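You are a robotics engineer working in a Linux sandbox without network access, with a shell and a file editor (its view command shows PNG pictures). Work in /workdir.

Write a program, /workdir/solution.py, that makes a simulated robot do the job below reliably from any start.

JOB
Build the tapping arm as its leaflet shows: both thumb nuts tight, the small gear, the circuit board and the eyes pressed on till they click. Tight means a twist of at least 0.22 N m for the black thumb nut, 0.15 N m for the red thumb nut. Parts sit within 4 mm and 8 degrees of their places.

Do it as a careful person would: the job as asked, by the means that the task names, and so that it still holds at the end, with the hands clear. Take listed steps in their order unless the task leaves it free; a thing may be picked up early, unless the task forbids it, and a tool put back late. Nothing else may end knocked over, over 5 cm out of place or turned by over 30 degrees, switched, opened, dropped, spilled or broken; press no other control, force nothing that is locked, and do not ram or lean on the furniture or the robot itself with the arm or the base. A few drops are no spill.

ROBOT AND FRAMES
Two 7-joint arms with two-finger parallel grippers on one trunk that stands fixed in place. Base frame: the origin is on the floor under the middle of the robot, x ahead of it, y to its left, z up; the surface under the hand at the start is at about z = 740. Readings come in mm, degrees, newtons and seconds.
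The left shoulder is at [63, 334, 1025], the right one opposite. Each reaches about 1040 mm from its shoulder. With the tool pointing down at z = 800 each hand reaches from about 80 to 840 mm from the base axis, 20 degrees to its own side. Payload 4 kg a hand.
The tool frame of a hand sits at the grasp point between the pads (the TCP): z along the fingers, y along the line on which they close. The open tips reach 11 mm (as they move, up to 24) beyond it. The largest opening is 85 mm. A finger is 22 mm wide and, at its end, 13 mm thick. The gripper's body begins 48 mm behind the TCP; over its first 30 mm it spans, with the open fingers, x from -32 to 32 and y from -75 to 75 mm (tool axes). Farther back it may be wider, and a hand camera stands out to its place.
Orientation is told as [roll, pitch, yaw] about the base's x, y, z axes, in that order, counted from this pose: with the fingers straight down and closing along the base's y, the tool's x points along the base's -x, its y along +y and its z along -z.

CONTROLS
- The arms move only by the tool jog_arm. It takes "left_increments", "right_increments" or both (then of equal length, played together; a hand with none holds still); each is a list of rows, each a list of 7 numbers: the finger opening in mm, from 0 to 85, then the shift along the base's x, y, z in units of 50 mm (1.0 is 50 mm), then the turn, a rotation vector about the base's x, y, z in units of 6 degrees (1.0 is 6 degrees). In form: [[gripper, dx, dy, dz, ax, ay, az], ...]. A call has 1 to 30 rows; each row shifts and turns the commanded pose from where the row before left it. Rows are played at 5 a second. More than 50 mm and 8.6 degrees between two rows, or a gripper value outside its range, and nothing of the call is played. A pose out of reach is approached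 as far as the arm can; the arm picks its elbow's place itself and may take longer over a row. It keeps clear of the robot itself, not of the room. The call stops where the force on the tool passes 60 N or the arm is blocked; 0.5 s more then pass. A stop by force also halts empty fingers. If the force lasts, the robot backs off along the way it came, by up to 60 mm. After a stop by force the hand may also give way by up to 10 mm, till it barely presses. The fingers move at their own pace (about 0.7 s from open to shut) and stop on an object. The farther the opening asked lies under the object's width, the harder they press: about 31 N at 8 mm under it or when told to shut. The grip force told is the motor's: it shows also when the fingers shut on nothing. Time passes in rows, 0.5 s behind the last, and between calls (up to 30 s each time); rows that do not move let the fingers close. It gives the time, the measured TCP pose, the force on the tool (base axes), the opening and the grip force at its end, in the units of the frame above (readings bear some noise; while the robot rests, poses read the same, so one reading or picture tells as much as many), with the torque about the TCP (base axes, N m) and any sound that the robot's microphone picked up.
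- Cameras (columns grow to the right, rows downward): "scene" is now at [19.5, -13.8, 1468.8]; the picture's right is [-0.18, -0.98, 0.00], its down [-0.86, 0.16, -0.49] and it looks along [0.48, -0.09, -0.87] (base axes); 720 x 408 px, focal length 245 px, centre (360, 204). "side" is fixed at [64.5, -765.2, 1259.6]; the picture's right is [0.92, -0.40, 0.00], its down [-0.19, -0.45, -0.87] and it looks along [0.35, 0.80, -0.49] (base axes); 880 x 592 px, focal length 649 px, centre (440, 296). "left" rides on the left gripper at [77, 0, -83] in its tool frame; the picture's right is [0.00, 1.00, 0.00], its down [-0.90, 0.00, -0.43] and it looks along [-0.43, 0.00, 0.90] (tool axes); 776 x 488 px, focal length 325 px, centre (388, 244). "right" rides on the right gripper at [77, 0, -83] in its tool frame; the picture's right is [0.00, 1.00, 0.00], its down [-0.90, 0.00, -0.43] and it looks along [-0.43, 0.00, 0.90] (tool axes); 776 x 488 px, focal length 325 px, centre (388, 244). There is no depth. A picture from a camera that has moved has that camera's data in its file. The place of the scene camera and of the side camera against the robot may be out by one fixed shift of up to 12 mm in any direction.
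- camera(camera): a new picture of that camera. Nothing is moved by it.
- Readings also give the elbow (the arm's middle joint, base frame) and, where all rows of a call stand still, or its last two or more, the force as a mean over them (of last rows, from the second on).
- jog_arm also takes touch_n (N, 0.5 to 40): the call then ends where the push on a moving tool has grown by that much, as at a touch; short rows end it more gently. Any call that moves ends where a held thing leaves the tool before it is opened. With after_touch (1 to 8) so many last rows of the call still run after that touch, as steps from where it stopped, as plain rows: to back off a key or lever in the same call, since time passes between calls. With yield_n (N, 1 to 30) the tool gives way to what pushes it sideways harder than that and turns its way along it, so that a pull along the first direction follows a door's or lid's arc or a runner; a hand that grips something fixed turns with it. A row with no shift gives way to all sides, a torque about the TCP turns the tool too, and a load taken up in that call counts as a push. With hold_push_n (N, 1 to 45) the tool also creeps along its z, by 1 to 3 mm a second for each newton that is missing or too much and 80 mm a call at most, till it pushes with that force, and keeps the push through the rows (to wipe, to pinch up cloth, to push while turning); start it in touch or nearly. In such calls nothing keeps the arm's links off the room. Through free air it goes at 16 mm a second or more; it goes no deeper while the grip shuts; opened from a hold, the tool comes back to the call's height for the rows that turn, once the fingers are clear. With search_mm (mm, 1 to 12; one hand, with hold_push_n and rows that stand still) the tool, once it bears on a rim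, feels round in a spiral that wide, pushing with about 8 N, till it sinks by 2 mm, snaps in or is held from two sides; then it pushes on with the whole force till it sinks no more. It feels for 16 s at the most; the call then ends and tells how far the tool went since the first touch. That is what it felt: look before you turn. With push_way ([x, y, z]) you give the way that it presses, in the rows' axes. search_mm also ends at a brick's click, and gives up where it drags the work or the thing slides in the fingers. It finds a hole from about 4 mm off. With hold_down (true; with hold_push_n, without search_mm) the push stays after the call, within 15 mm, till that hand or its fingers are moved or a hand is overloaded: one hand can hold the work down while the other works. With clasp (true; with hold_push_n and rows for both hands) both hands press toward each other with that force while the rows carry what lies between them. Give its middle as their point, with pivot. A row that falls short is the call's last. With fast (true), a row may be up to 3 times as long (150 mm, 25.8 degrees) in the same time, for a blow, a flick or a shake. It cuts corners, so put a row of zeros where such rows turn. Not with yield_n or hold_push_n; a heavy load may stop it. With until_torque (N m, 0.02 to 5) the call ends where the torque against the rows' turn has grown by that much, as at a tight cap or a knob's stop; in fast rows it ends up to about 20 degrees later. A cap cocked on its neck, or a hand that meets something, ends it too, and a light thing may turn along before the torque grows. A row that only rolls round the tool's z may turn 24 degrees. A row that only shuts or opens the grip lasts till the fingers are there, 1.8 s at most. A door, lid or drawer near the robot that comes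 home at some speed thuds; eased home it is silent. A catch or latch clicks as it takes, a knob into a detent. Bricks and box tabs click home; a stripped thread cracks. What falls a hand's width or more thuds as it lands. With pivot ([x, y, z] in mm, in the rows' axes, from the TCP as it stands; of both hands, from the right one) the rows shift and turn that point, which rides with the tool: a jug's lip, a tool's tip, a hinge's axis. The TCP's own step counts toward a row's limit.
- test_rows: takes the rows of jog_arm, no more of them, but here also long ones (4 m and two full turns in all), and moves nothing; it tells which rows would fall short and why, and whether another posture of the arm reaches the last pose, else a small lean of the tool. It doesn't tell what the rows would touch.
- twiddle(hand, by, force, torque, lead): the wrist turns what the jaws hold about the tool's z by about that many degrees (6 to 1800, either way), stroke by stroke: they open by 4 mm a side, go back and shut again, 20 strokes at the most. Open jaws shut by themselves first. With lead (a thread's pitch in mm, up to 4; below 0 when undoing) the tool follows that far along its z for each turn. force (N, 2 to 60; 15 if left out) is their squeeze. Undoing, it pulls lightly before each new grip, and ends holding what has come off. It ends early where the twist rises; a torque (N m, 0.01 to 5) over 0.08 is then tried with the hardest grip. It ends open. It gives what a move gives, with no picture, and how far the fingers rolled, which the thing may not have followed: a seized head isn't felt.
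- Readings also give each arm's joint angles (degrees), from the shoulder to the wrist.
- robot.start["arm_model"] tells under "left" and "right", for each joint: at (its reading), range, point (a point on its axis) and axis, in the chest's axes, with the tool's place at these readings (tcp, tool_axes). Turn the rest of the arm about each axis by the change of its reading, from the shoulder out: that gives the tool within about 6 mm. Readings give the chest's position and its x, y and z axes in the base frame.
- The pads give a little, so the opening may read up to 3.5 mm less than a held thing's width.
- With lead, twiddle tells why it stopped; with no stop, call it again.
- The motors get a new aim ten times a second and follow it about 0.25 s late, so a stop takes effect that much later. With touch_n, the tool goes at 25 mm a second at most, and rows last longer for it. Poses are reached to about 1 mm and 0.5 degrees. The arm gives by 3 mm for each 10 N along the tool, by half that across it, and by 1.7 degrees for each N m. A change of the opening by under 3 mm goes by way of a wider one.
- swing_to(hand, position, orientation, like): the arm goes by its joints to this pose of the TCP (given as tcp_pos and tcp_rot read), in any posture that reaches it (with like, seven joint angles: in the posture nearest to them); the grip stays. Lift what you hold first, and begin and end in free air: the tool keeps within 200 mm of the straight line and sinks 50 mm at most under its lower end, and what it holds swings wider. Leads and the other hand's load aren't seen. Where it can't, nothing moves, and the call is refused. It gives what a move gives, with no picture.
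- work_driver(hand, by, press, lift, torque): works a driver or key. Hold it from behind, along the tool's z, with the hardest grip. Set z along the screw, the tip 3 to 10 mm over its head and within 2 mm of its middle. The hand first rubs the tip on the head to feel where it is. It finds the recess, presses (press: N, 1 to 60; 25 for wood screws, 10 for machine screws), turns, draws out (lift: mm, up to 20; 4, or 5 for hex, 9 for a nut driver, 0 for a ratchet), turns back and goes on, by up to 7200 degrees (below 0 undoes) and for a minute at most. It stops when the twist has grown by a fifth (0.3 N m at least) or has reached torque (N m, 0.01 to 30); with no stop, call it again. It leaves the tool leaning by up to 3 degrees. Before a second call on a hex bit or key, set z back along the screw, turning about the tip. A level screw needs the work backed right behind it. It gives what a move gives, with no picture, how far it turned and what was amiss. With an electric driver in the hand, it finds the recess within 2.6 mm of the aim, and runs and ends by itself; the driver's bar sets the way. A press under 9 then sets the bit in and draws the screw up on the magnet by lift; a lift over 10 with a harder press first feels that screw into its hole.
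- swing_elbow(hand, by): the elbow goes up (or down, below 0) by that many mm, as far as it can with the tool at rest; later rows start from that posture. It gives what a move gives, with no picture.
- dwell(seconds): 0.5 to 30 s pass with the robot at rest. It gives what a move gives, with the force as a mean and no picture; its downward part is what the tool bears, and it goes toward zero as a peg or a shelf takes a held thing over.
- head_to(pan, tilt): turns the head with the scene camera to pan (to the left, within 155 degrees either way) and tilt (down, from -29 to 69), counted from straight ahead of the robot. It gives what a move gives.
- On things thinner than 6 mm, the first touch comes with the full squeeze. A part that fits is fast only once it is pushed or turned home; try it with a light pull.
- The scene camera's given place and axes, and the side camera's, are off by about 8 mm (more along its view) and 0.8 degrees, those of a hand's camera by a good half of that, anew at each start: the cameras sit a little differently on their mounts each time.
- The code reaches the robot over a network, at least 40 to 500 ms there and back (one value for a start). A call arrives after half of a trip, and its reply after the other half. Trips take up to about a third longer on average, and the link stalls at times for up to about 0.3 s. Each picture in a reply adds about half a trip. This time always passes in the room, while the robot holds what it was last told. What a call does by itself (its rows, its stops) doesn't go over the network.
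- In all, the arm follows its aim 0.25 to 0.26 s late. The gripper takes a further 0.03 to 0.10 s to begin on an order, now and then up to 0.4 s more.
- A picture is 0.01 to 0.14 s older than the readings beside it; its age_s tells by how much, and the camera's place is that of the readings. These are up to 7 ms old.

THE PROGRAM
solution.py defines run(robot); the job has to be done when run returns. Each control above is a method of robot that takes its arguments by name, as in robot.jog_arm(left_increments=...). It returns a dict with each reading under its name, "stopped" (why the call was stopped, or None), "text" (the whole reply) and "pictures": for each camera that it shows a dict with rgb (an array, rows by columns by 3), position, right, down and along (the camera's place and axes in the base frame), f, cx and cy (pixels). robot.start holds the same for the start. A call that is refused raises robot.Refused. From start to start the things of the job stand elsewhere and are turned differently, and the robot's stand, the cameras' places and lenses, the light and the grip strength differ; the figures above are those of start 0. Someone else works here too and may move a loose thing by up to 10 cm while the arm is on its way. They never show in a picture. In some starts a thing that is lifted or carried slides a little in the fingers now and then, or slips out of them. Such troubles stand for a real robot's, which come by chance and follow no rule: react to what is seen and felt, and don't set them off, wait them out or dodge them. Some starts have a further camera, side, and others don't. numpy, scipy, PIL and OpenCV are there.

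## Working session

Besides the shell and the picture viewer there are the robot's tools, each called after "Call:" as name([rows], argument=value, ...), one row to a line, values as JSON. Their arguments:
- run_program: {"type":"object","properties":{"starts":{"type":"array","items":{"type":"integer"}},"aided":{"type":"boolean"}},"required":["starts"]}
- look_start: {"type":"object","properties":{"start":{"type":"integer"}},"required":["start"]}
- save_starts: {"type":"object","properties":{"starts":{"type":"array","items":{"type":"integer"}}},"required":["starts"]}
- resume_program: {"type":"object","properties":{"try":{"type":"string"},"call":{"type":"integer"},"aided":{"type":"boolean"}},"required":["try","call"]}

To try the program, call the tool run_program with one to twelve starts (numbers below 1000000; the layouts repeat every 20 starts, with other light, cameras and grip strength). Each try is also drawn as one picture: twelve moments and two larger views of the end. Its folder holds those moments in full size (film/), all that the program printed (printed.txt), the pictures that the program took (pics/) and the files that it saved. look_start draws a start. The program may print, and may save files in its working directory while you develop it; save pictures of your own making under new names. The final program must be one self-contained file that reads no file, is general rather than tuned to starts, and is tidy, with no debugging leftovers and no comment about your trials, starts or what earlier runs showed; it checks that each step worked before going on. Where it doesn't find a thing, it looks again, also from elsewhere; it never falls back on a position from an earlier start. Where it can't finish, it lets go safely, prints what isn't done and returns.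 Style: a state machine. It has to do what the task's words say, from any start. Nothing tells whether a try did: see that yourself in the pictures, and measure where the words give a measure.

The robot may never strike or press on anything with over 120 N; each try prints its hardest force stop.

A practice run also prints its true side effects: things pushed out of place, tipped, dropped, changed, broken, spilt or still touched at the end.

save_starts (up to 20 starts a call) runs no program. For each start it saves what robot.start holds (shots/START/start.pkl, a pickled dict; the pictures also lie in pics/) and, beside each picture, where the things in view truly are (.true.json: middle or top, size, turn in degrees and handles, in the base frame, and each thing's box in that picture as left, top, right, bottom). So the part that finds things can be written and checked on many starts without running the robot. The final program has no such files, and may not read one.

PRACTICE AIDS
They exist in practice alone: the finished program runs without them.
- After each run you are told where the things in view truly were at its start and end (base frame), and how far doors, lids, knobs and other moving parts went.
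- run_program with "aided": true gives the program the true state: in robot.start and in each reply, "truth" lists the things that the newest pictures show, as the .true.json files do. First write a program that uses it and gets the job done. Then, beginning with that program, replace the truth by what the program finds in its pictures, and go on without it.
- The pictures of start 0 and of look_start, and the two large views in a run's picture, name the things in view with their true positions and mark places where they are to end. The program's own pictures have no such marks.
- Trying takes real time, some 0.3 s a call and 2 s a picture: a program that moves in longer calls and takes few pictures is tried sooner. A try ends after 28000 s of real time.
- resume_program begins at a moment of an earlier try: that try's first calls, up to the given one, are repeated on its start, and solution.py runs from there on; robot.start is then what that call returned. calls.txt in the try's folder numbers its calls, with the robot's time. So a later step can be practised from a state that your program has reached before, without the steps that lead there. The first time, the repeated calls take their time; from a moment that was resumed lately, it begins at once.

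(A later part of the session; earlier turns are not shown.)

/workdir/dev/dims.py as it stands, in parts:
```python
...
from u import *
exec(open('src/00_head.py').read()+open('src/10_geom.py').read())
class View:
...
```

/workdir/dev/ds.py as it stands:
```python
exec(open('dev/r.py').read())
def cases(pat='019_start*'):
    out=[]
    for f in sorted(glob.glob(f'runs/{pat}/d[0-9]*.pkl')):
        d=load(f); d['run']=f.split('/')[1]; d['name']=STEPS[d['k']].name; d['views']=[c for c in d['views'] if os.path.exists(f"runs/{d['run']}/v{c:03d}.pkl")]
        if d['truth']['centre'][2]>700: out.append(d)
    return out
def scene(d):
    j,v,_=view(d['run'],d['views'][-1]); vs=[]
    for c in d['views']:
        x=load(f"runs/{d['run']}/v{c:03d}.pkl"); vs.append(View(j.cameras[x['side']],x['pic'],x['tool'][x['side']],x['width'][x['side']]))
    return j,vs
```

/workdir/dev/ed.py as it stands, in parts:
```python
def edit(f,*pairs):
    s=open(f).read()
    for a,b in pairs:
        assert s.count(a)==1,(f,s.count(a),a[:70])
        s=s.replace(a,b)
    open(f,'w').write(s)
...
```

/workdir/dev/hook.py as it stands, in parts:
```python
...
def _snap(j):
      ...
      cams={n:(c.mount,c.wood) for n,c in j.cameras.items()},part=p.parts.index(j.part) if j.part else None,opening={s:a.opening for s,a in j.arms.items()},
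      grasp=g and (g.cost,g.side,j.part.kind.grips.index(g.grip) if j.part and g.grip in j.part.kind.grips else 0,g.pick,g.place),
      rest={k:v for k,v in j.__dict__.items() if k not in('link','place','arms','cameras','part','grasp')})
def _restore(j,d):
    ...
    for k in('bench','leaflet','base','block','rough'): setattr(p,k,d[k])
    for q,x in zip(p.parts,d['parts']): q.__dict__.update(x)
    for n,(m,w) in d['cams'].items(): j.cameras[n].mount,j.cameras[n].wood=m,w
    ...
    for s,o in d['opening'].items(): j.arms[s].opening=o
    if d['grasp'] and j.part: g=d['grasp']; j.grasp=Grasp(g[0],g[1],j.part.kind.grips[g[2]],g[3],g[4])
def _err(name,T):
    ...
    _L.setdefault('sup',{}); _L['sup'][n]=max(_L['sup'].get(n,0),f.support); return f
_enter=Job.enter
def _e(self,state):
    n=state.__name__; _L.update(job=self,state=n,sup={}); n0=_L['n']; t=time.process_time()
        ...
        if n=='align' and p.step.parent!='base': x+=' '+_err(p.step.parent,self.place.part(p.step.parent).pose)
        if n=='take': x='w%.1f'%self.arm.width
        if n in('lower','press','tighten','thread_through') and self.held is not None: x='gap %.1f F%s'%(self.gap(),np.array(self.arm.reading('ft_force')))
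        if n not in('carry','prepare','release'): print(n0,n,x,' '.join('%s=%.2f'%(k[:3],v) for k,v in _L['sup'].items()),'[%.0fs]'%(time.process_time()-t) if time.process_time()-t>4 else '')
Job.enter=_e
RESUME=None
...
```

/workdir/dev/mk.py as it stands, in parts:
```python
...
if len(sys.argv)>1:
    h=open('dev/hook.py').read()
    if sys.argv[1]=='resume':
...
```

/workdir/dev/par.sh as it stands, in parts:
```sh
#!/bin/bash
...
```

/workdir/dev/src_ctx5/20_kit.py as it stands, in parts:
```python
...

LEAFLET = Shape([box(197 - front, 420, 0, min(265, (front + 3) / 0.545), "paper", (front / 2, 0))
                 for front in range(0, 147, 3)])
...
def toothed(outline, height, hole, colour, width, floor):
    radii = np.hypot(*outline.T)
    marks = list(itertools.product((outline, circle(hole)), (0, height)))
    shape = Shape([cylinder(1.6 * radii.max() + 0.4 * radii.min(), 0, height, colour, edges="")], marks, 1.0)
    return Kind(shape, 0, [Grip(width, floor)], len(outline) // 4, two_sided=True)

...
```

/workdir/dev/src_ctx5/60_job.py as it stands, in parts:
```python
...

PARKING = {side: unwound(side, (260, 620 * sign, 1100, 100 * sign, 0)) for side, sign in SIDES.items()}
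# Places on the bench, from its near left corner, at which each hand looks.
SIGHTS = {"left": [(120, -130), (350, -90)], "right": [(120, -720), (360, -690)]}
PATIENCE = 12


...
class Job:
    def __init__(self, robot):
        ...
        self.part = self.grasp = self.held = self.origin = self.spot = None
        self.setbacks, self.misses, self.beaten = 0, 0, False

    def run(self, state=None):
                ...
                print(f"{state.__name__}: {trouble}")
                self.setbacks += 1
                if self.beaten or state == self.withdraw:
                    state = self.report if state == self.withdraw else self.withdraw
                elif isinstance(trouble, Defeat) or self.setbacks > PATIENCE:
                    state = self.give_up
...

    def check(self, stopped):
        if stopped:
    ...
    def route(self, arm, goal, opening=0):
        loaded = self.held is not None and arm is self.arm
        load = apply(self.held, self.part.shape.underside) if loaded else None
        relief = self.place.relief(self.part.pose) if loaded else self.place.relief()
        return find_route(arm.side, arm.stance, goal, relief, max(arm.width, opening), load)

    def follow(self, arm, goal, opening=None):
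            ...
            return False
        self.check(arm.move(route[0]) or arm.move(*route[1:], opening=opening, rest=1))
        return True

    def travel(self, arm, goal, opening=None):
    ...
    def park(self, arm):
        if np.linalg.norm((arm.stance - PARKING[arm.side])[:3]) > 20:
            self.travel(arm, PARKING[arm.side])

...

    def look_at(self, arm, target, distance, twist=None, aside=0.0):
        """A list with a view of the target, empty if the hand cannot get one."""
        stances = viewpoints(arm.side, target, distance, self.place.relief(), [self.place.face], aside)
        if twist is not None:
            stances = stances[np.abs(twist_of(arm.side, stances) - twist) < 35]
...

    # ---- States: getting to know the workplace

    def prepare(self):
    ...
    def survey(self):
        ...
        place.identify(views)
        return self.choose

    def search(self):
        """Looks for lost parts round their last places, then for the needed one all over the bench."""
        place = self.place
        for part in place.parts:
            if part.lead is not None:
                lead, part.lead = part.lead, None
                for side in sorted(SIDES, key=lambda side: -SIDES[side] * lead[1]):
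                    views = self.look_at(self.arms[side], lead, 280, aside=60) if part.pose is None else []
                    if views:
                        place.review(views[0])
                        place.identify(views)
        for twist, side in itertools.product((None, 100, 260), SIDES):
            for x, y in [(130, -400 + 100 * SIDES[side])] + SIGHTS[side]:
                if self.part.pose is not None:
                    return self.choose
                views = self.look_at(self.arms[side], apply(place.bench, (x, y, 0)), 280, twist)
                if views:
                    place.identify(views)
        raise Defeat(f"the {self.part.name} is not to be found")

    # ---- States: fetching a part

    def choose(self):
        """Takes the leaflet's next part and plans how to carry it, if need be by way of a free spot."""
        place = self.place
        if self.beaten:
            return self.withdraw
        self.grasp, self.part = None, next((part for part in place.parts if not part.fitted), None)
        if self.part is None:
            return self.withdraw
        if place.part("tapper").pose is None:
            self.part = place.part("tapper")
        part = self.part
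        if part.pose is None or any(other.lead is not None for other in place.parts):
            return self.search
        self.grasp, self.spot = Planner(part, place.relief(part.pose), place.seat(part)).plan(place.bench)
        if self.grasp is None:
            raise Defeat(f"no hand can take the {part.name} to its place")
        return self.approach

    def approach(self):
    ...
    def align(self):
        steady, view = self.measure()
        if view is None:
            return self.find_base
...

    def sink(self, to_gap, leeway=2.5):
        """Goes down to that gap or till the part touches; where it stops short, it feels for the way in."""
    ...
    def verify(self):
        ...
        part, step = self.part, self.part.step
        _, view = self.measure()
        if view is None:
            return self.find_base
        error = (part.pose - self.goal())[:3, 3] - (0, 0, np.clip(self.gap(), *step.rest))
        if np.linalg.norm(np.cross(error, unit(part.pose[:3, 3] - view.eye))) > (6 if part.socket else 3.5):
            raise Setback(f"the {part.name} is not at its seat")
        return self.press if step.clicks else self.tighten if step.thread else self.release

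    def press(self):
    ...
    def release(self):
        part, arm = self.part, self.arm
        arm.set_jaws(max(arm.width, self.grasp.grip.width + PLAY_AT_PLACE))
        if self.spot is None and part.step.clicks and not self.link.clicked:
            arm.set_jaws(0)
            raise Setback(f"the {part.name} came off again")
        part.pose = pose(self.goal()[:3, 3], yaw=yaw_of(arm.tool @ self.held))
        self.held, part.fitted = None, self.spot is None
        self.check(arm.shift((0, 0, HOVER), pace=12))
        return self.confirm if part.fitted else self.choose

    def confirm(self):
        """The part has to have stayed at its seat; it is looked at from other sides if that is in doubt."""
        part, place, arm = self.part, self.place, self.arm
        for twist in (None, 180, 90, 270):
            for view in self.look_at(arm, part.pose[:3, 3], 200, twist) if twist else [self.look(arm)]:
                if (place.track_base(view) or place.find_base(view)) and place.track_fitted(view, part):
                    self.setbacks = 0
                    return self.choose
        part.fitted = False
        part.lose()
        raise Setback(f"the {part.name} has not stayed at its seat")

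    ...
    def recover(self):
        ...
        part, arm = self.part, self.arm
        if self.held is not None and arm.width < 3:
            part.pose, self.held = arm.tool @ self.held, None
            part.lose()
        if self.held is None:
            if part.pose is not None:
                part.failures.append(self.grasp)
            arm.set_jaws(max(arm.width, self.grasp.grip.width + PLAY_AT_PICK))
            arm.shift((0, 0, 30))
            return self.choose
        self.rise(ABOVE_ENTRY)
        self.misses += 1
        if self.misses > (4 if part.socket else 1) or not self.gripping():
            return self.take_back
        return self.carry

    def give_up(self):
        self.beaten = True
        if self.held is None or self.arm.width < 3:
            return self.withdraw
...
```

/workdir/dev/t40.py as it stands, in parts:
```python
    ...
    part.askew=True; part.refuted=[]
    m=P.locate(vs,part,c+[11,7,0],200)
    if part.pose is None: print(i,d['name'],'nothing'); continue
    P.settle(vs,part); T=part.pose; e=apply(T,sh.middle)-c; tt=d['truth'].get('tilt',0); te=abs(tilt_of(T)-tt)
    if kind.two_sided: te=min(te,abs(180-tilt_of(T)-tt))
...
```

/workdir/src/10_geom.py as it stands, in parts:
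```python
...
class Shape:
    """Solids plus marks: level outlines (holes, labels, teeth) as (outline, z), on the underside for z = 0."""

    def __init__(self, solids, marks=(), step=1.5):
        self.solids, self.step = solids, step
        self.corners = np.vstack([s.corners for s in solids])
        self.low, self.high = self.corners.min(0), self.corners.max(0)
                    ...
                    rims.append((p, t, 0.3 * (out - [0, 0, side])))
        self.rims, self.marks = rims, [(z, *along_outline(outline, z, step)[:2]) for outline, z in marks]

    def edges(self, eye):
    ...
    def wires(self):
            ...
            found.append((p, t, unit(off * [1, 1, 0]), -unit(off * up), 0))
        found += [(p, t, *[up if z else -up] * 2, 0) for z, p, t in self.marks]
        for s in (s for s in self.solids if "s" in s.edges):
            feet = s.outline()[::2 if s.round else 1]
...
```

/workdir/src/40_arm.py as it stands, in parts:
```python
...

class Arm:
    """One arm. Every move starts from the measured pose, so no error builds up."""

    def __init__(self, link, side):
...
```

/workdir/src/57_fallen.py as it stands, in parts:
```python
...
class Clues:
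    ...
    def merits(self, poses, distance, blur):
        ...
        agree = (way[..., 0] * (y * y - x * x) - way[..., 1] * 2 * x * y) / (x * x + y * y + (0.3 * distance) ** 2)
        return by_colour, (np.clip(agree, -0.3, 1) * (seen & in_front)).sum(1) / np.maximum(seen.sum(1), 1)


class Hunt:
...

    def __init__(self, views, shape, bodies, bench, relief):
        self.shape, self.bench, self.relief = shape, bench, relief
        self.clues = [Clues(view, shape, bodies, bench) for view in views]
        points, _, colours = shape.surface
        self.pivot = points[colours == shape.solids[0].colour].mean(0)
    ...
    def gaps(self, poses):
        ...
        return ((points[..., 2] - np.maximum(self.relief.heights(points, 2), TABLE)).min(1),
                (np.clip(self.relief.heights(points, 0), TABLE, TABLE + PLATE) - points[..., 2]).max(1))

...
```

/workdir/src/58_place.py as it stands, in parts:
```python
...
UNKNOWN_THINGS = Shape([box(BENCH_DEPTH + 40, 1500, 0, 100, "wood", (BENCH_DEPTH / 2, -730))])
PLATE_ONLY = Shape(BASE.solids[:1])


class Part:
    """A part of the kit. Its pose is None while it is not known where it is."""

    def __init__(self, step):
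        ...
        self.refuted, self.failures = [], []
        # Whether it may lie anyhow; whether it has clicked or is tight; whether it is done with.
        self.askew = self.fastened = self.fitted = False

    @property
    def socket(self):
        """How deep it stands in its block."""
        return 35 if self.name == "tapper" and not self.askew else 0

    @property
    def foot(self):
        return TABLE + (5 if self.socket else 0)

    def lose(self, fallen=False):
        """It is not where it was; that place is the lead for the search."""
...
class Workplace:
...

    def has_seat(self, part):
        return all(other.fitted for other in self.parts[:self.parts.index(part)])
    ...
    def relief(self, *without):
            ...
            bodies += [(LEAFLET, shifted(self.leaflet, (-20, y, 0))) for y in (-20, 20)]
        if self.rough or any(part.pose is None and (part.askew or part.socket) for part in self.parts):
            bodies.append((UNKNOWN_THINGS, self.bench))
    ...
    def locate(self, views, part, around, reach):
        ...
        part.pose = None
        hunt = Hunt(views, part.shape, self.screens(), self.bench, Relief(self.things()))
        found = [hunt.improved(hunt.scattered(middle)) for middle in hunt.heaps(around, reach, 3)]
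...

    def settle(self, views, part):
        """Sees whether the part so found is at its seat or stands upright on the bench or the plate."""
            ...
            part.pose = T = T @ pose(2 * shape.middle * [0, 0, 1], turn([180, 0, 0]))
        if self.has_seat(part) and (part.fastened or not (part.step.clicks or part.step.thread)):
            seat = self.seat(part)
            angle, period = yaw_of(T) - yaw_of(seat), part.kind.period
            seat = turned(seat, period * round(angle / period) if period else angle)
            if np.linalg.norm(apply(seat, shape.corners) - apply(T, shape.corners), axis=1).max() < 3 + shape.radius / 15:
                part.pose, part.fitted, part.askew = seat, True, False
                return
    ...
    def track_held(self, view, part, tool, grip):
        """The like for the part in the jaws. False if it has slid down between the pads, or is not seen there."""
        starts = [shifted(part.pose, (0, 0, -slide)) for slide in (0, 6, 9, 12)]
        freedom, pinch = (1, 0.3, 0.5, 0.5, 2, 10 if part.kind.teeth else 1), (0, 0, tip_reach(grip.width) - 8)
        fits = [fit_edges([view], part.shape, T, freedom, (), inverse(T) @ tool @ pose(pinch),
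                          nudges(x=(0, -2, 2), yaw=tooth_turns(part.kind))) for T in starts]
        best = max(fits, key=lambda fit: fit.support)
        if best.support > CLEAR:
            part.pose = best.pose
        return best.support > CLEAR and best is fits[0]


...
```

View /workdir/dev/t.png

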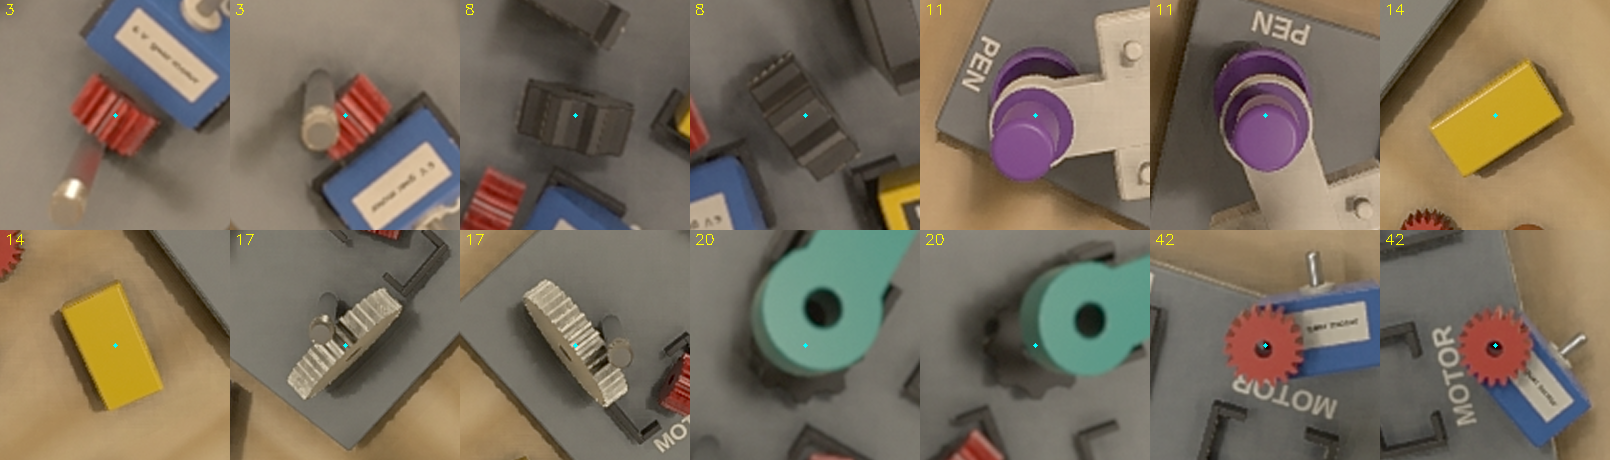

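```bash
cd /workdir && python - <<'E'
exec(open('dev/ed.py').read())
edit('src/10_geom.py',
('''    """Solids plus marks: level outlines (holes, labels, teeth) as (outline, z), on the underside for z = 0."""

    def __init__(self, solids, marks=(), step=1.5):
        self.solids, self.step = solids, step
''','''    """Solids plus marks: level outlines (holes, labels) as (outline, z), on the underside for z = 0.
    `teeth` is an outline that runs through from bottom to top."""

    def __init__(self, solids, marks=(), step=1.5, teeth=None):
        self.solids, self.step, self.teeth = solids, step, teeth
'''),
('''        self.rims, self.marks = rims, [(z, *along_outline(outline, z, step)[:2]) for outline, z in marks]
''','''        marks = [*marks, *((teeth, z) for z in (0, self.high[2]) if teeth is not None)]
        self.rims, self.marks = rims, [(z, *along_outline(outline, z, step)[:2]) for outline, z in marks]
'''),
('''        found += [(p, t, *[up if z else -up] * 2, 0) for z, p, t in self.marks]
''','''        for z, p, t in self.marks:
            outer = (self.teeth is not None) & (np.hypot(p[:, :1], p[:, 1:2]) > 0.7 * self.radius)
            found.append((p, t, np.where(outer, unit(p * [1, 1, 0]), up if z else -up), up if z else -up, 0))
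        for z in np.arange(1, self.high[2], 2.5) if self.teeth is not None else ():
            p = np.c_[self.teeth, np.full(len(self.teeth), z)]
            found.append((p, up, *[unit(p * [1, 1, 0])] * 2, 0))
'''))
edit('src/20_kit.py',
('''    marks = list(itertools.product((outline, circle(hole)), (0, height)))
    shape = Shape([cylinder(1.6 * radii.max() + 0.4 * radii.min(), 0, height, colour, edges="")], marks, 1.0)
''','''    body = cylinder(1.6 * radii.max() + 0.4 * radii.min(), 0, height, colour, edges="")
    shape = Shape([body], [(circle(hole), z) for z in (0, height)], 1.0, outline)
'''))
edit('src/57_fallen.py',
('''        return by_colour, (np.clip(agree, -0.3, 1) * (seen & in_front)).sum(1) / np.maximum(seen.sum(1), 1)
''','''        length = (x * x + y * y) / (x * x + y * y + (0.3 * distance) ** 2)
        return by_colour, (np.clip(agree, -0.3, 1) * (seen & in_front)).sum(1) / np.maximum((seen * length).sum(1), 1) * 0.9
'''))
E
cat > dev/t47.py <<'E'
exec(open('dev/ds.py').read())
C=cases(); d=C[14]; j,vs=scene(d); vs=vs[1:]; P=j.place; part=P.parts[d['k']]; sh=part.shape; c=np.array(d['truth']['centre'],float); print(d['run'],d['truth'],[ (s,cam.mount[:3,3]) for s,cam in j.cameras.items()],[v.camera.name for v in vs])
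h=Hunt(vs,sh,P.screens(),P.bench,Relief(P.things()))
for dz in(0,4,8):
  for a in(0,1):
    T=pose(c+[0,0,dz],yaw=d['truth']['yaw'])@pose(axes=turn([180*a,0,0]))@pose(-sh.middle)
    print(dz,a,h.gaps(T[None]),[np.round(np.ravel(x.merits(T[None],np.linalg.norm(x.view.eye-c),1.5))*100) for x in h.clues])
E
python dev/t47.py; dev/par.sh dev/t40.py "3 8 17 23 30" "16 25 35 54 57"
```

```text
019_start24 {'name': 'yellow battery', 'centre': [478.0, 150.0, 749.0], 'size': [48.0, 26.0, 19.0], 'yaw': -16.0, 'tilt': 180, 'foot_top_z': [740.0, 759.0]} [('scene', array([0., 0., 0.])), ('left', array([ 0.5,  5.7, -2.9])), ('right', array([-5.3,  5.2, -3.9]))] ['left', 'left', 'left', 'left']
0 0 (array([-29.6]), array([18.6])) [array([13., 43.]), array([12., 49.]), array([15., 28.]), array([10., 33.])]
0 1 (array([-29.8]), array([18.8])) [array([94., 58.]), array([85., 63.]), array([88., 38.]), array([82., 47.])]
4 0 (array([-25.6]), array([14.6])) [array([11., 40.]), array([14., 45.]), array([ 4., 23.]), array([ 1., 26.])]
4 1 (array([-25.8]), array([14.8])) [array([100.,  56.]), array([91., 58.]), array([90., 29.]), array([84., 33.])]
8 0 (array([-21.6]), array([10.6])) [array([ 5., 35.]), array([11., 48.]), array([-1., 27.]), array([-3., 27.])]
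8 1 (array([-21.8]), array([10.8])) [array([109.,  51.]), array([111.,  61.]), array([107.,  28.]), array([101.,  28.])]
3 small gear [-2.5 -0.4 0.6] t74/90 m1.63 f0.00 BAD
8 black nut [1.2 0.6 0.6] t89/90 m1.90 f1.22 
16 small gear [-0.1 0.9 0.5] t87/90 m2.14 f0.00 
17 big gear [-0. 0.2 1. ] t75/74 m1.42 f0.30 
23 big gear [0.5 0.4 0. ] t0/0 m2.08 f0.00 UP 
25 black nut [ 0.1 -0.5 -2.3] t11/13 m2.16 f1.41 
30 small gear [-0.1 -0.3 0.5] t0/180 m1.56 f0.00 UP 
35 black nut [ 0.4 -0.2 0. ] t0/180 m2.29 f0.00 UP 
54 big gear [-0.2 0.1 1.3] t16/14 m1.99 f0.00 
57 black nut [-0.8 -2.4 -0.7] t7/162 m1.84 f1.18 
```

```bash
cd /workdir && python - <<'E'
exec(open('dev/ed.py').read())
edit('src/57_fallen.py',
('''    def __init__(self, views, shape, bodies, bench, relief):
        self.shape, self.bench, self.relief = shape, bench, relief
        self.clues = [Clues(view, shape, bodies, bench) for view in views]
''','''    def __init__(self, views, shape, place):
        self.shape, self.bench = shape, place.bench
        self.relief, self.floor = Relief(place.things()), Relief([(PLATE_ONLY, place.base)])
        self.clues = [Clues(view, shape, place.screens(), place.bench) for view in views]
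'''),
('''(np.clip(self.relief.heights(points, 0), TABLE, TABLE + PLATE) - points[..., 2])''','''(np.maximum(self.floor.heights(points, 0), TABLE) - points[..., 2])'''))
edit('src/58_place.py',('''Hunt(views, part.shape, self.screens(), self.bench, Relief(self.things()))''','''Hunt(views, part.shape, self)'''),
('''PLATE_ONLY = Shape(BASE.solids[:1])
''',''),
('''        """The like for the part in the jaws. False if it has slid down between the pads, or is not seen there."""
        starts = [shifted(part.pose, (0, 0, -slide)) for slide in (0, 6, 9, 12)]
        freedom, pinch = (1, 0.3, 0.5, 0.5, 2, 10 if part.kind.teeth else 1), (0, 0, tip_reach(grip.width) - 8)
        fits = [fit_edges([view], part.shape, T, freedom, (), inverse(T) @ tool @ pose(pinch),
                          nudges(x=(0, -2, 2), yaw=tooth_turns(part.kind))) for T in starts]
        best = max(fits, key=lambda fit: fit.support)
        if best.support > CLEAR:
            part.pose = best.pose
        return best.support > CLEAR and best is fits[0]
''','''        """The like for the part in the jaws, which may have slid down between the pads."""
        pinch, fits = tool @ pose((0, 0, tip_reach(grip.width) - 8)), []
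        for slide in (0, 4.5, 7, 9.5, 12):
            T, play = shifted(part.pose, (0, 0, -slide)), 0.3 if slide else 1.0
            freedom = play, 0.3, 1.3 - 0.8 * play, 0.5, 5 if part.askew else 2, 10 if part.kind.teeth else 1
            trials = nudges(x=(0,) if slide else (0, -2, 2), yaw=tooth_turns(part.kind),
                            pitch=(0, -3, 3, -6, 6) if part.askew else (0,))
            fits.append(fit_edges([view], part.shape, T, freedom, (), inverse(T) @ pinch, trials))
        best = max(fits, key=lambda fit: fit.support)
        if best.support > CLEAR:
            part.pose = best.pose
        return best.support > CLEAR
'''))
edit('src/20_kit.py',('''LEAFLET = Shape([''','''PLATE_ONLY = Shape(BASE.solids[:1])

LEAFLET = Shape(['''))
f='src/60_job.py'
edit(f,
('''        self.setbacks, self.misses, self.beaten = 0, 0, False
''','''        self.setbacks, self.misses, self.base_checked, self.beaten = 0, 0, False, False
'''),
('''        loaded = self.held is not None and arm is self.arm
        load = apply(self.held, self.part.shape.underside) if loaded else None
        relief = self.place.relief(self.part.pose) if loaded else self.place.relief()
''','''        load = apply(self.held, self.part.shape.bulk) if self.loaded(arm) else None
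        relief = self.place.relief(self.part.pose) if self.loaded(arm) else self.place.relief()
'''),
('''    def check(self, stopped):''','''    def loaded(self, arm):
        return self.held is not None and arm is self.arm

    def check(self, stopped):'''),
('''        self.check(arm.move(route[0]) or arm.move(*route[1:], opening=opening, rest=1))
        return True
''','''        if self.loaded(arm):
            self.check(arm.move(*route, pace=15, rest=1))
        else:
            self.check(arm.move(route[0]) or arm.move(*route[1:], opening=opening, rest=1))
        return True
'''),
('''    def look_at(self, arm, target, distance, twist=None, aside=0.0):
        """A list with a view of the target, empty if the hand cannot get one."""
        stances = viewpoints(arm.side, target, distance, self.place.relief(), [self.place.face], aside)
''','''    def look_at(self, arm, target, distance, twist=None, aside=0.0, eyes=()):
        """A list with a view of the target, empty if the hand cannot get one."""
        stances = viewpoints(arm.side, target, distance, self.place.relief(), [self.place.face], aside, eyes)
'''),
('''    # ---- States: getting to know the workplace
''','''    def arms_near(self, point):
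        """Both arms, the one that is better placed for that point first."""
        return sorted(self.arms.values(), key=lambda arm: -SIDES[arm.side] * point[1] - 150 * (not arm.parked))

    def look_round(self, target, distance, before=()):
        """Up to three views of the target, each from another side than all before it."""
        views = []
        for arm, _ in itertools.product(self.arms_near(target), range(3)):
            if len(views) < 3:
                views += self.look_at(arm, target, distance, eyes=[view.eye for view in [*before, *views]])
        return views

    # ---- States: getting to know the workplace
'''),
('''        if np.linalg.norm((arm.stance - PARKING[arm.side])[:3]) > 20:
''','''        if not arm.parked:
'''),
('''PARKING = {side: unwound(side, (260, 620 * sign, 1100, 100 * sign, 0)) for side, sign in SIDES.items()}
''',''))
edit('src/40_arm.py',('''

class Arm:''','''PARKING = {side: unwound(side, (260, 620 * sign, 1100, 100 * sign, 0)) for side, sign in SIDES.items()}


class Arm:'''),
('''    @property
    def wound_up(self):''','''    @property
    def parked(self):
        return np.linalg.norm((self.stance - PARKING[self.side])[:3]) < 20

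    @property
    def force(self):
        return np.linalg.norm(self.reading("ft_force"))

    @property
    def wound_up(self):'''))
between(f,'    def search(self):','    def sink(self','''    def search(self):
        """Looks for parts that have been moved round their last places, then for the needed one all over the bench."""
        place = self.place
        for part in place.moved():
            lead, part.lead = part.lead, None
            for arm in self.arms_near(lead):
                for view in self.look_at(arm, lead, 280, aside=60) if part.pose is None else []:
                    place.review(view)
                    place.identify([view])
        for twist, side in itertools.product((None, 180), SIDES):
            for x, y in [(130, -400 + 100 * SIDES[side])] + SIGHTS[side]:
                if self.part.pose is not None or self.part.askew:
                    return self.choose
                for view in self.look_at(self.arms[side], apply(place.bench, (x, y, 0)), 280, twist):
                    place.identify([view])
        self.part.askew = self.part.pose is None
        return self.choose

    def inspect(self):
        """Looks for a part that may lie anyhow: from several sides, round where it was and then all over the bench."""
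        part, place = self.part, self.place
        leads = [part.lead] if part.lead is not None else [np.r_[xy, TABLE] for xy in part.refuted[-1:]]
        others = list(apply(place.bench, [(x, y, 0) for x in (100, 300) for y in (-130, -400, -670)]))
        for centre in leads + sorted(others, key=lambda point: np.linalg.norm(point - (leads + others)[0])):
            far = self.look_round(centre, 270)
            for view in far:
                place.review(view)
            if len(far) > 1 and place.locate(far, part, centre, 220) > FAINT:
                middle = apply(part.pose, part.shape.middle)
                near = self.look_round(middle, 190, far)
                if place.locate(far[:1] + near if len(near) > 2 else far + near, part, middle, 40) > PLAIN:
                    part.lead = None
                    place.settle(near or far, part)
                    return self.choose
            part.pose = None
        raise Defeat(f"the {part.name} is not to be found")

    # ---- States: fetching a part

    def choose(self):
        """Takes the leaflet's next part and plans how to carry it, if need be by way of a free spot."""
        place = self.place
        self.grasp, self.part = None, next((part for part in place.parts if not part.fitted), None)
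        if self.part is None or self.beaten:
            return self.withdraw
        part = self.part = next((part for part in place.parts if part.in_the_dark), self.part)
        if part.pose is None or place.moved():
            return self.inspect if part.pose is None and part.askew else self.search
        if not part.askew:
            self.grasp, self.spot = Planner(part, place.relief(part.pose), place.seat(part)).plan(place.bench)
        return self.approach if self.grasp else self.rescue

    def approach(self):
        """Looks at the part from just above it; it may have been moved meanwhile."""
        part, grasp, arm = self.part, self.grasp, self.arm
        self.travel(arm, grasp.pick + HOVER * UP, min(85, grasp.grip.width + PLAY_AT_PICK))
        view, before = self.look(arm), part.pose
        found = self.place.pinpoint(view, part)
        self.place.review(view)
        if not found or self.place.moved():
            raise Setback("a part is not where it was")
        turn_ = wrap(yaw_of(part.pose) - yaw_of(before), part.kind.period) if part.kind.period else 0.0
        if np.linalg.norm(part.pose[:2, 3] - before[:2, 3]) > 6 or abs(turn_) > 10:
            return self.choose
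        grasp.pick = grip_stance(grasp.grip, part.pose, grasp.pick[3] + turn_, grasp.pick[4])
        return self.take

    def rescue(self):
        """Goes for a part that lies askew or in a tight place, with any grip that the arm can carry through."""
        part, place = self.part, self.place
        part.askew = True
        for grasp, spot, onward in Rescuer(part, place.relief(part.pose), place.seat(part)).plans(place.bench, place.relief()):
            arm, opening = self.arms[grasp.side], grasp.grip.width + PLAY_AT_PICK
            route = self.route(arm, grasp.pick, opening)
            if route and arm.reaches(route + onward):
                self.grasp, self.spot = grasp, spot
                self.travel(arm, grasp.pick + HOVER * UP, opening)
                return self.take
        part.lose(fallen=True)
        self.setbacks += 3
        raise Setback(f"no hand can take the {part.name}")

    def take(self):
        part, grasp, arm = self.part, self.grasp, self.arm
        above = 40 if part.askew else min(part.shape.high[2] - grasp.grip.floor + 6, 30)
        self.check(arm.move(grasp.pick + (above + 10) * UP, pace=15) or arm.move(grasp.pick + above * UP, pace=5)
                   or arm.move(grasp.pick, pace=3, touch_n=5))
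        arm.set_jaws(0)
        if not self.gripping():
            raise Setback(f"the jaws did not close on the {part.name}")
        self.held, self.origin = centred(inverse(arm.tool) @ part.pose, grasp.grip), part.pose
        self.misses, self.base_checked, part.fastened = 0, False, False
        return self.ease_out if part.askew else self.carry

    def gripping(self):
        return (-9 if self.part.askew else -4) < self.arm.width - self.grasp.grip.width < 4 and self.arm.width > 2

    def ease_out(self):
        """What lay askew may be caught on something, so it is lifted by feel."""
        arm, start = self.arm, self.arm.stance
        for _ in range(3):
            stopped = arm.move(start + 14 * UP, pace=3, touch_n=6)
            if not stopped:
                return self.carry
            if arm.width < 2:
                raise Setback(stopped)
            if arm.force > 6:
                break
        arm.move(start, pace=3)
        self.held = None
        raise Setback(f"the {self.part.name} is caught")

    # ---- States: putting it on

    def goal(self):
        return self.place.seat(self.part) if self.spot is None else self.spot

    def target(self):
        """The stance that brings the held part to its goal."""
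        if self.part.askew and self.spot is not None:
            return self.grasp.place
        return delivery(self.part.kind, self.held, self.goal(), self.grasp.place[3])

    def gap(self):
        return self.arm.stance[2] - self.target()[2]

    def entry(self):
        return self.part.step.entry if self.spot is None else self.part.socket

    def carry(self):
        part = self.part
        if self.spot is None or not part.askew:
            stance = best_delivery(self.grasp, part.kind, self.held, self.goal(), self.place.relief(part.pose))
            if stance is not None:
                self.grasp.place = stance
            elif self.spot is None:
                return self.take_back
        self.travel(self.arm, self.target() + (self.entry() + ABOVE_ENTRY) * UP)
        return self.align if self.spot is None else self.set_down

    def take_back(self):
        """The part goes back to where it was, to be taken anew."""
        self.spot, self.grasp.place = self.origin, self.grasp.pick
        self.part.failures.append(self.grasp)
        return self.carry

    def set_down(self):
        self.arm.shift((0, 0, -self.gap() - 5), pace=1.5, touch_n=3)
        if self.part.socket:
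            self.sink(10)
        return self.release

    def measure(self):
        """Measures the part in the jaws, and its seat, in one picture. None if the base is not where it was."""
        part, place, arm = self.part, self.place, self.arm
        view = self.look(arm)
        place.track_held(view, part, arm.tool, self.grasp.grip)
        self.held = inverse(arm.tool) @ part.pose
        if not place.track_base(view) and not self.base_checked:
            return None
        if part.step.parent != "base":
            place.track_fitted(view, place.part(part.step.parent))
        return view

    def align(self):
        if self.measure() is None:
            return self.find_base
        self.check(self.arm.home_in(self.target() + (self.entry() + 4) * UP, touch_n=5))
        return self.lower

    def find_base(self):
        """Looks at the base from farther off."""
        self.rise(ABOVE_ENTRY + 50)
        for twist in (None, 100, 260):
            for view in self.look_at(self.arm, self.place.base[:3, 3], 330, twist):
                if self.place.find_base(view):
                    self.base_checked = True
                    return self.carry
        raise Defeat("the base is not to be found")

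''')
edit(f,
('''        _, view = self.measure()
''','''        view = self.measure()
'''),
('''> (6 if part.socket else 3.5):''','''> (6 if part.name == "tapper" else 3.5):'''),
('''        return self.press if step.clicks else self.tighten if step.thread else self.release
''','''        return self.regrip if step.clicks or step.thread else self.release

    def regrip(self):
        """A part that has slid down between the pads is taken anew where it rests, before it is pressed or turned."""
        part, arm, grip = self.part, self.arm, self.grasp.grip
        slide = arm.stance[2] - grip_stance(grip, part.pose, *arm.stance[3:])[2]
        if slide > 3.5:
            arm.set_jaws(grip.width + PLAY_AT_PLACE)
            arm.shift((0, 0, 1 - slide), pace=1.5, touch_n=4)
            arm.set_jaws(0)
            self.held = inverse(arm.tool) @ part.pose
        return self.press if part.step.clicks else self.tighten
'''),
('''        arm.set_jaws(max(arm.width, self.grasp.grip.width + PLAY_AT_PLACE))
        if self.spot is None and part.step.clicks and not self.link.clicked:
            arm.set_jaws(0)
            raise Setback(f"the {part.name} came off again")
        part.pose = pose(self.goal()[:3, 3], yaw=yaw_of(arm.tool @ self.held))
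        self.held, part.fitted = None, self.spot is None
        self.check(arm.shift((0, 0, HOVER), pace=12))
        return self.confirm if part.fitted else self.choose
''','''        arm.set_jaws(max(arm.width, self.grasp.grip.width + PLAY_AT_PLACE))
        if self.spot is None and part.step.clicks and not self.link.clicked:
            arm.set_jaws(0)
            raise Setback(f"the {part.name} came off again")
        part.pose, self.held = pose(self.goal()[:3, 3], yaw=yaw_of(arm.tool @ self.held)), None
        if self.spot is None:
            part.fitted, part.fastened, part.askew = True, True, False
        elif part.askew:
            part.lose(fallen=True)
        self.check(arm.shift((0, 0, HOVER), pace=12))
        return self.confirm if part.fitted else self.choose
'''),
('''                    self.setbacks = 0
                    return self.choose
        part.fitted = False
        part.lose()
''','''                    return self.choose
        part.lose(fallen=True)
'''),
('''        if self.held is not None and arm.width < 3:
            part.pose, self.held = arm.tool @ self.held, None
            part.lose()
        if self.held is None:
            if part.pose is not None:
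                part.failures.append(self.grasp)
            arm.set_jaws(max(arm.width, self.grasp.grip.width + PLAY_AT_PICK))
            arm.shift((0, 0, 30))
            return self.choose
        self.rise(ABOVE_ENTRY)
        self.misses += 1
        if self.misses > (4 if part.socket else 1) or not self.gripping():
            return self.take_back
        return self.carry
''','''        if self.held is not None and arm.width > 2:
            self.rise(ABOVE_ENTRY)
            self.misses += 1
            return self.carry if self.misses <= (4 if part.name == "tapper" else 1) and self.gripping() else self.take_back
        if self.held is not None:
            part.pose, self.held, part.fastened = arm.tool @ self.held, None, part.step.clicks and self.link.clicked
            part.lose(fallen=True)
            arm.shift((0, 0, HOVER))
        else:
            part.failures.append(self.grasp)
            if part.askew and part.pose is not None:
                part.lose()
            arm.set_jaws(max(arm.width, self.grasp.grip.width + PLAY_AT_PICK))
            arm.shift((0, 0, 30))
        return self.choose
'''),
('''        self.misses, self.base_checked, part.fastened = 0, False, False
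''','''        self.misses, self.base_checked, part.fastened = 0, False, False
        self.link.sounds.clear()
'''),
('''        if self.held is None or self.arm.width < 3:''','''        if self.held is None or self.arm.width < 2:'''),
('''        part = self.part = next((part for part in place.parts if part.in_the_dark), self.part)
''','''        done = place.parts.index(self.part)
        self.setbacks, self.done = self.setbacks * (done <= self.done), max(done, self.done)
        part = self.part = next((part for part in place.parts if part.in_the_dark), self.part)
'''),
('''        self.setbacks, self.misses, self.base_checked, self.beaten = 0, 0, False, False
''','''        # How many parts are on, the setbacks since the last of them, and those with the present grasp.
        self.done = self.setbacks = self.misses = 0
        self.base_checked = self.beaten = False
'''),
('''PATIENCE = 12
''','''PATIENCE = 16
FAINT, PLAIN = 0.6, 1.0  # The merits from which a fallen part is worth a closer look, and counts as found
'''))
edit('src/58_place.py',
('''    def lose(self, fallen=False):''','''    @property
    def in_the_dark(self):
        """Whether it may stand up from the bench at an unknown place."""
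        return self.pose is None and (self.askew or self.name == "tapper")

    def lose(self, fallen=False):'''),
('''any(part.pose is None and (part.askew or part.socket) for part in self.parts)''','''any(part.in_the_dark for part in self.parts)'''),
('''    def has_seat(self, part):''','''    def moved(self):
        """The parts that are gone from their places, and have not been sought yet."""
        return [part for part in self.parts if part.lead is not None and not part.askew]

    def has_seat(self, part):'''))
E
python dev/mk.py && python -m pyflakes solution.py 2>/dev/null | head
```

```text
2305 lines
```

```bash
cd /workdir && python - <<'E'
exec(open('dev/ed.py').read())
f='src/60_job.py'
edit(f,
('''        self.misses, self.base_checked, part.fastened = 0, False, False
''','''        self.misses, self.base_checked = 0, False
'''),
('''            part.fitted, part.fastened, part.askew = True, True, False
''','''            part.fitted, part.askew = True, False
'''),
('''            part.pose, self.held, part.fastened = arm.tool @ self.held, None, part.step.clicks and self.link.clicked
''','''            part.pose, self.held = arm.tool @ self.held, None
'''),
('''place.settle(near or far, part)''','''place.settle(near or far, part, self.link.clicked)'''),
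('''        """The part has to have stayed at its seat; it is looked at from other sides if that is in doubt."""
''','''        """The part has to have stayed at its seat; it is looked at from other sides if that is in doubt.
        One that has clicked or is tight cannot have left it."""
'''),
('''        part.lose(fallen=True)
        raise Setback(f"the {part.name} has not stayed''','''        if part.step.clicks or part.step.thread:
            return self.choose
        part.lose(fallen=True)
        raise Setback(f"the {part.name} has not stayed'''),
('''        arm, start = self.arm, self.arm.stance
        for _ in range(3):
            stopped = arm.move(start + 14 * UP, pace=3, touch_n=6)
''','''        arm, start, points = self.arm, self.arm.stance, apply(self.part.pose, self.part.shape.bulk)
        rise = max(0, (self.place.relief(self.part.pose).heights(points, 3) - points[:, 2]).max()) + 10
        for _ in range(3):
            stopped = arm.move(start + rise * UP, pace=4, touch_n=6)
'''),
('''        # How many parts are on, the setbacks since the last of them, and those with the present grasp.
        self.done = self.setbacks = self.misses = 0
''','''        # How many parts are on, the new attempts since the last of them, and those with the present grasp.
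        self.done = self.attempts = self.misses = 0
'''),
('''                self.setbacks += 1
''','''                self.attempts += 1
'''),
('''self.setbacks > PATIENCE:''','''self.attempts > PATIENCE:'''),
('''        self.setbacks += 3
''','''        self.attempts += 7
'''),
('''        self.setbacks, self.done = self.setbacks * (done <= self.done), max(done, self.done)
''','''        self.attempts, self.done = 0 if done > self.done else self.attempts + 1, max(done, self.done)
        if self.attempts > PATIENCE:
            raise Defeat(f"the {self.part.name} does not go on")
'''),
('PATIENCE = 16','PATIENCE = 40'))
edit('src/58_place.py',
('''        # Whether it may lie anyhow; whether it has clicked or is tight; whether it is done with.
        self.askew = self.fastened = self.fitted = False
''','''        self.askew = self.fitted = False
'''),
('''    """A part of the kit. Its pose is None while it is not known where it is."""''','''    """A part of the kit. Its pose is None while it is not known where it is. It is `askew`
    unless it is known to stand upright on a level."""'''),
('''def settle(self, views, part):''','''def settle(self, views, part, clicked):'''),
('''        if self.has_seat(part) and (part.fastened or not (part.step.clicks or part.step.thread)):
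''','''        if self.has_seat(part) and (clicked if part.step.clicks else not part.step.thread):
'''),
('''            if np.linalg.norm(apply(seat, shape.corners) - apply(T, shape.corners), axis=1).max() < 3 + shape.radius / 15:
''','''            error = np.linalg.norm(apply(seat, shape.corners) - apply(T, shape.corners), axis=1).max()
            if error < (10 if part.step.clicks else 3 + np.linalg.norm(shape.high - shape.low) / 30):
'''))
edit('dev/hook.py',
('''grasp=g and (g.cost,g.side,j.part.kind.grips.index(g.grip) if j.part and g.grip in j.part.kind.grips else 0,g.pick,g.place),''',
 '''grasp=g and (g.cost,g.side,j.part.kind.grips.index(g.grip) if j.part and g.grip in j.part.kind.grips else dict(g.grip.__dict__),g.pick,g.place),'''),
('''j.part.kind.grips[g[2]],g[3],g[4])''','''Grip(**g[2]) if isinstance(g[2],dict) else j.part.kind.grips[g[2]],g[3],g[4])'''),
('''q.__dict__.update(x)''','''q.__dict__.update({k:v for k,v in x.items() if k not in('socket','foot')})'''),
('''        if n=='take': x='w%.1f'%self.arm.width
''','''        if n=='take': x='w%.1f'%self.arm.width
        if n=='inspect' and p: x=_err(p.name,p.pose)+(' SEAT' if p.fitted else ' askew' if p.askew else ' UP')+' m'+' '.join('%.2f'%m for m in _L.pop('m',[])); _L['sup']={}
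        if n=='rescue' and self.grasp: g=self.grasp; x=f'{g.side} {g.cost:.1f} w{g.grip.width:.0f} lean {g.pick[4]:.0f}>{g.place[4]:.0f} '+('direct' if self.spot is None else f'tilt {tilt_of(p.pose):.0f}>{tilt_of(self.spot):.0f}')
'''),
('''_enter=Job.enter
''','''_loc=Workplace.locate
def _l(self,*a):
    m=_loc(self,*a); _L.setdefault('m',[]).append(m); return m
Workplace.locate=_l
_enter=Job.enter
'''),
("if n not in('carry','prepare','release'):","if n not in('carry','prepare','release','regrip','recover') and not(n=='choose' and not x):"))
edit('dev/t40.py',('P.settle(vs,part)','P.settle(vs,part,False)'),("    false=","    pickle.dump((part.pose,part.askew,part.fitted),open(f'/tmp/est_{d[\"run\"]}_{d[\"k\"]}.pkl','wb'))\n    false="),("c+[11,7,0],200)","c+[11,7,0],45)"))
E
cat > dev/t48.py <<'E'
exec(open('dev/ds.py').read())
C=cases(); a=sys.argv[1:]
for i in (range(int(a[0][1]),len(C),2) if a[0][0]=='h' else map(int,a)):
    d=C[i]; f=f'/tmp/est_{d["run"]}_{d["k"]}.pkl'
    if not os.path.exists(f): continue
    j,v,_=view(d['run'],d['views'][-1]); P=j.place; part=P.parts[d['k']]; part.pose,part.askew,fitted=load(f); t0=time.time()
    if fitted or not part.askew: continue
    for q in P.parts:
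        if q.pose is None and q.name=='tapper': q.pose=pose((0,900,740))
        if q.pose is None and q.name in('upper arm','forearm','motor') and part.name=='tapper': q.pose=P.seat(q)
    try: seat=P.seat(part)
    except Exception: seat=P.base
    out=[]
    for g,spot,route in Rescuer(part,P.relief(part.pose),seat).plans(P.bench,P.relief()):
        out.append(f'{g.side[0]}{g.cost:.1f} w{g.grip.width:.0f} l{g.pick[4]:.0f}>{g.place[4]:.0f} '+('direct' if spot is None else f't{tilt_of(spot):.0f}'))
        if len(out)>1: break
    print(i,part.name,'t%.0f'%tilt_of(part.pose),' | '.join(out) or 'NONE','%.0fs'%(time.time()-t0),flush=True)
E
timeout 570 dev/par.sh dev/t40.py h0 h1 | grep -E "BAD|rror|nothing"
```

```text
(no output)
```

```bash
cd /workdir && timeout 570 dev/par.sh dev/t48.py h0 h1
```

```text
0 battery t10 l4.6 w27 l0>-8 t2 | r4.6 w27 l0>-8 t2 5s
1 motor t59 l4.7 w41 l-16>44 t1 | r4.7 w41 l-8>52 t1 5s
3 small gear t74 l6.5 w24 l56>0 t18 | r6.7 w24 l56>0 t18 4s
5 big gear t25 l3.7 w54 l-16>8 t1 | l3.7 w54 l16>-8 t1 4s
6 upper arm t17 l4.0 w23 l0>12 t5 | l4.2 w21 l0>20 t3 6s
8 black nut t89 r6.4 w34 l0>60 t149 | r6.5 w34 l0>56 t33 5s
9 forearm t14 l3.9 w53 l0>-8 t5 | l3.9 w53 l0>8 t5 5s
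10 tapper t45 NONE 1s
12 black nut t1 l2.4 w34 l0>0 t0 | r2.4 w34 l0>0 t0 3s
13 forearm t90 r11.3 w20 l0>0 t90 | r11.4 w20 l0>0 t90 12s
14 battery t180 l14.5 w49 l-32>52 t96 | l15.0 w49 l-16>52 t112 3s
15 board t2 l3.9 w51 l0>4 t4 | r3.9 w51 l0>4 t4 6s
16 small gear t89 r11.3 w27 l0>56 t145 | l11.7 w27 l0>52 t141 7s
17 big gear t75 l5.3 w54 l56>-8 t11 | l5.4 w54 l40>-20 t15 4s
18 upper arm t23 l4.1 w22 l0>16 t7 | l4.2 w21 l0>16 t7 6s
20 black nut t23 l6.2 w36 l0>-8 t4 | l6.2 w36 l0>8 t4 4s
21 forearm t23 l5.2 w32 l16>-4 t3 | r5.4 w32 l0>-16 t7 6s
22 tapper t90 l7.1 w17 l-8>82 direct | r7.1 w17 l-8>82 direct 8s
24 upper arm t22 r4.3 w25 l0>16 t6 | r4.4 w25 l-8>8 t6 5s
25 black nut t13 l3.9 w33 l0>0 t13 | r3.9 w33 l0>0 t13 5s
26 forearm t17 l5.5 w27 l0>-12 t1 | r5.5 w27 l0>-12 t1 7s
27 tapper t25 l4.9 w17 l0>25 direct | l5.0 w17 l-8>17 direct 9s
31 spacer t1 l3.3 w22 l0>0 t1 | r3.3 w22 l0>0 t1 8s
32 big gear t2 l3.3 w54 l0>0 t1 | l3.3 w54 l0>0 t1 6s
33 upper arm t114 r14.6 w20 l-32>60 t87 | l14.6 w20 l-32>60 t87 4s
34 ring t63 r6.7 w25 l40>-8 t15 | r6.9 w25 l32>-12 t19 4s
37 tapper t94 r7.5 w17 l0>94 direct | l7.6 w17 l0>94 direct 7s
38 tapper t87 l11.3 w16 l16>16 t87 | l11.3 w16 l-16>-16 t87 7s
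39 battery t91 l5.5 w49 l56>-32 t3 | l5.9 w49 l56>-24 t11 5s
40 motor t95 r6.5 w42 l-32>48 t15 | r6.8 w41 l-32>48 t15 4s
41 board t177 r15.4 w51 l-24>60 t93 | r15.5 w51 l-32>52 t93 3s
42 small gear t27 l5.0 w24 l0>24 t3 | l5.2 w24 l0>-24 t3 4s
43 spacer t1 l2.6 w22 l0>0 t1 | r2.6 w22 l0>0 t1 9s
44 upper arm t29 l5.6 w26 l0>16 t7 | r5.6 w26 l0>16 t7 8s
48 tapper t89 l9.5 w16 l-8>-4 t85 | l10.0 w16 l16>16 t89 7s
49 battery t19 l3.7 w49 l0>20 t1 | r3.7 w49 l0>20 t1 7s
51 board t176 l19.6 w51 l40>-28 t116 | r19.6 w51 l40>-28 t116 2s
53 spacer t90 l12.4 w30 l-16>0 t90 | l13.0 w30 l-8>0 t90 7s
54 big gear t14 l3.4 w54 l8>0 t6 | l3.4 w54 l-8>0 t6 6s
55 upper arm t1 l3.6 w21 l0>0 t0 | l3.7 w21 l0>0 t0 5s
57 black nut t16 l4.1 w33 l0>16 t0 | l4.1 w33 l0>-16 t0 4s
58 tapper t45 l4.9 w17 l-32>13 direct | l4.9 w17 l32>-13 direct 8s
60 eye t83 NONE 1s
```

```bash
cd /workdir && python dev/t46.py 10 60 59 53 13 33 51
```

```text
(no output)
```

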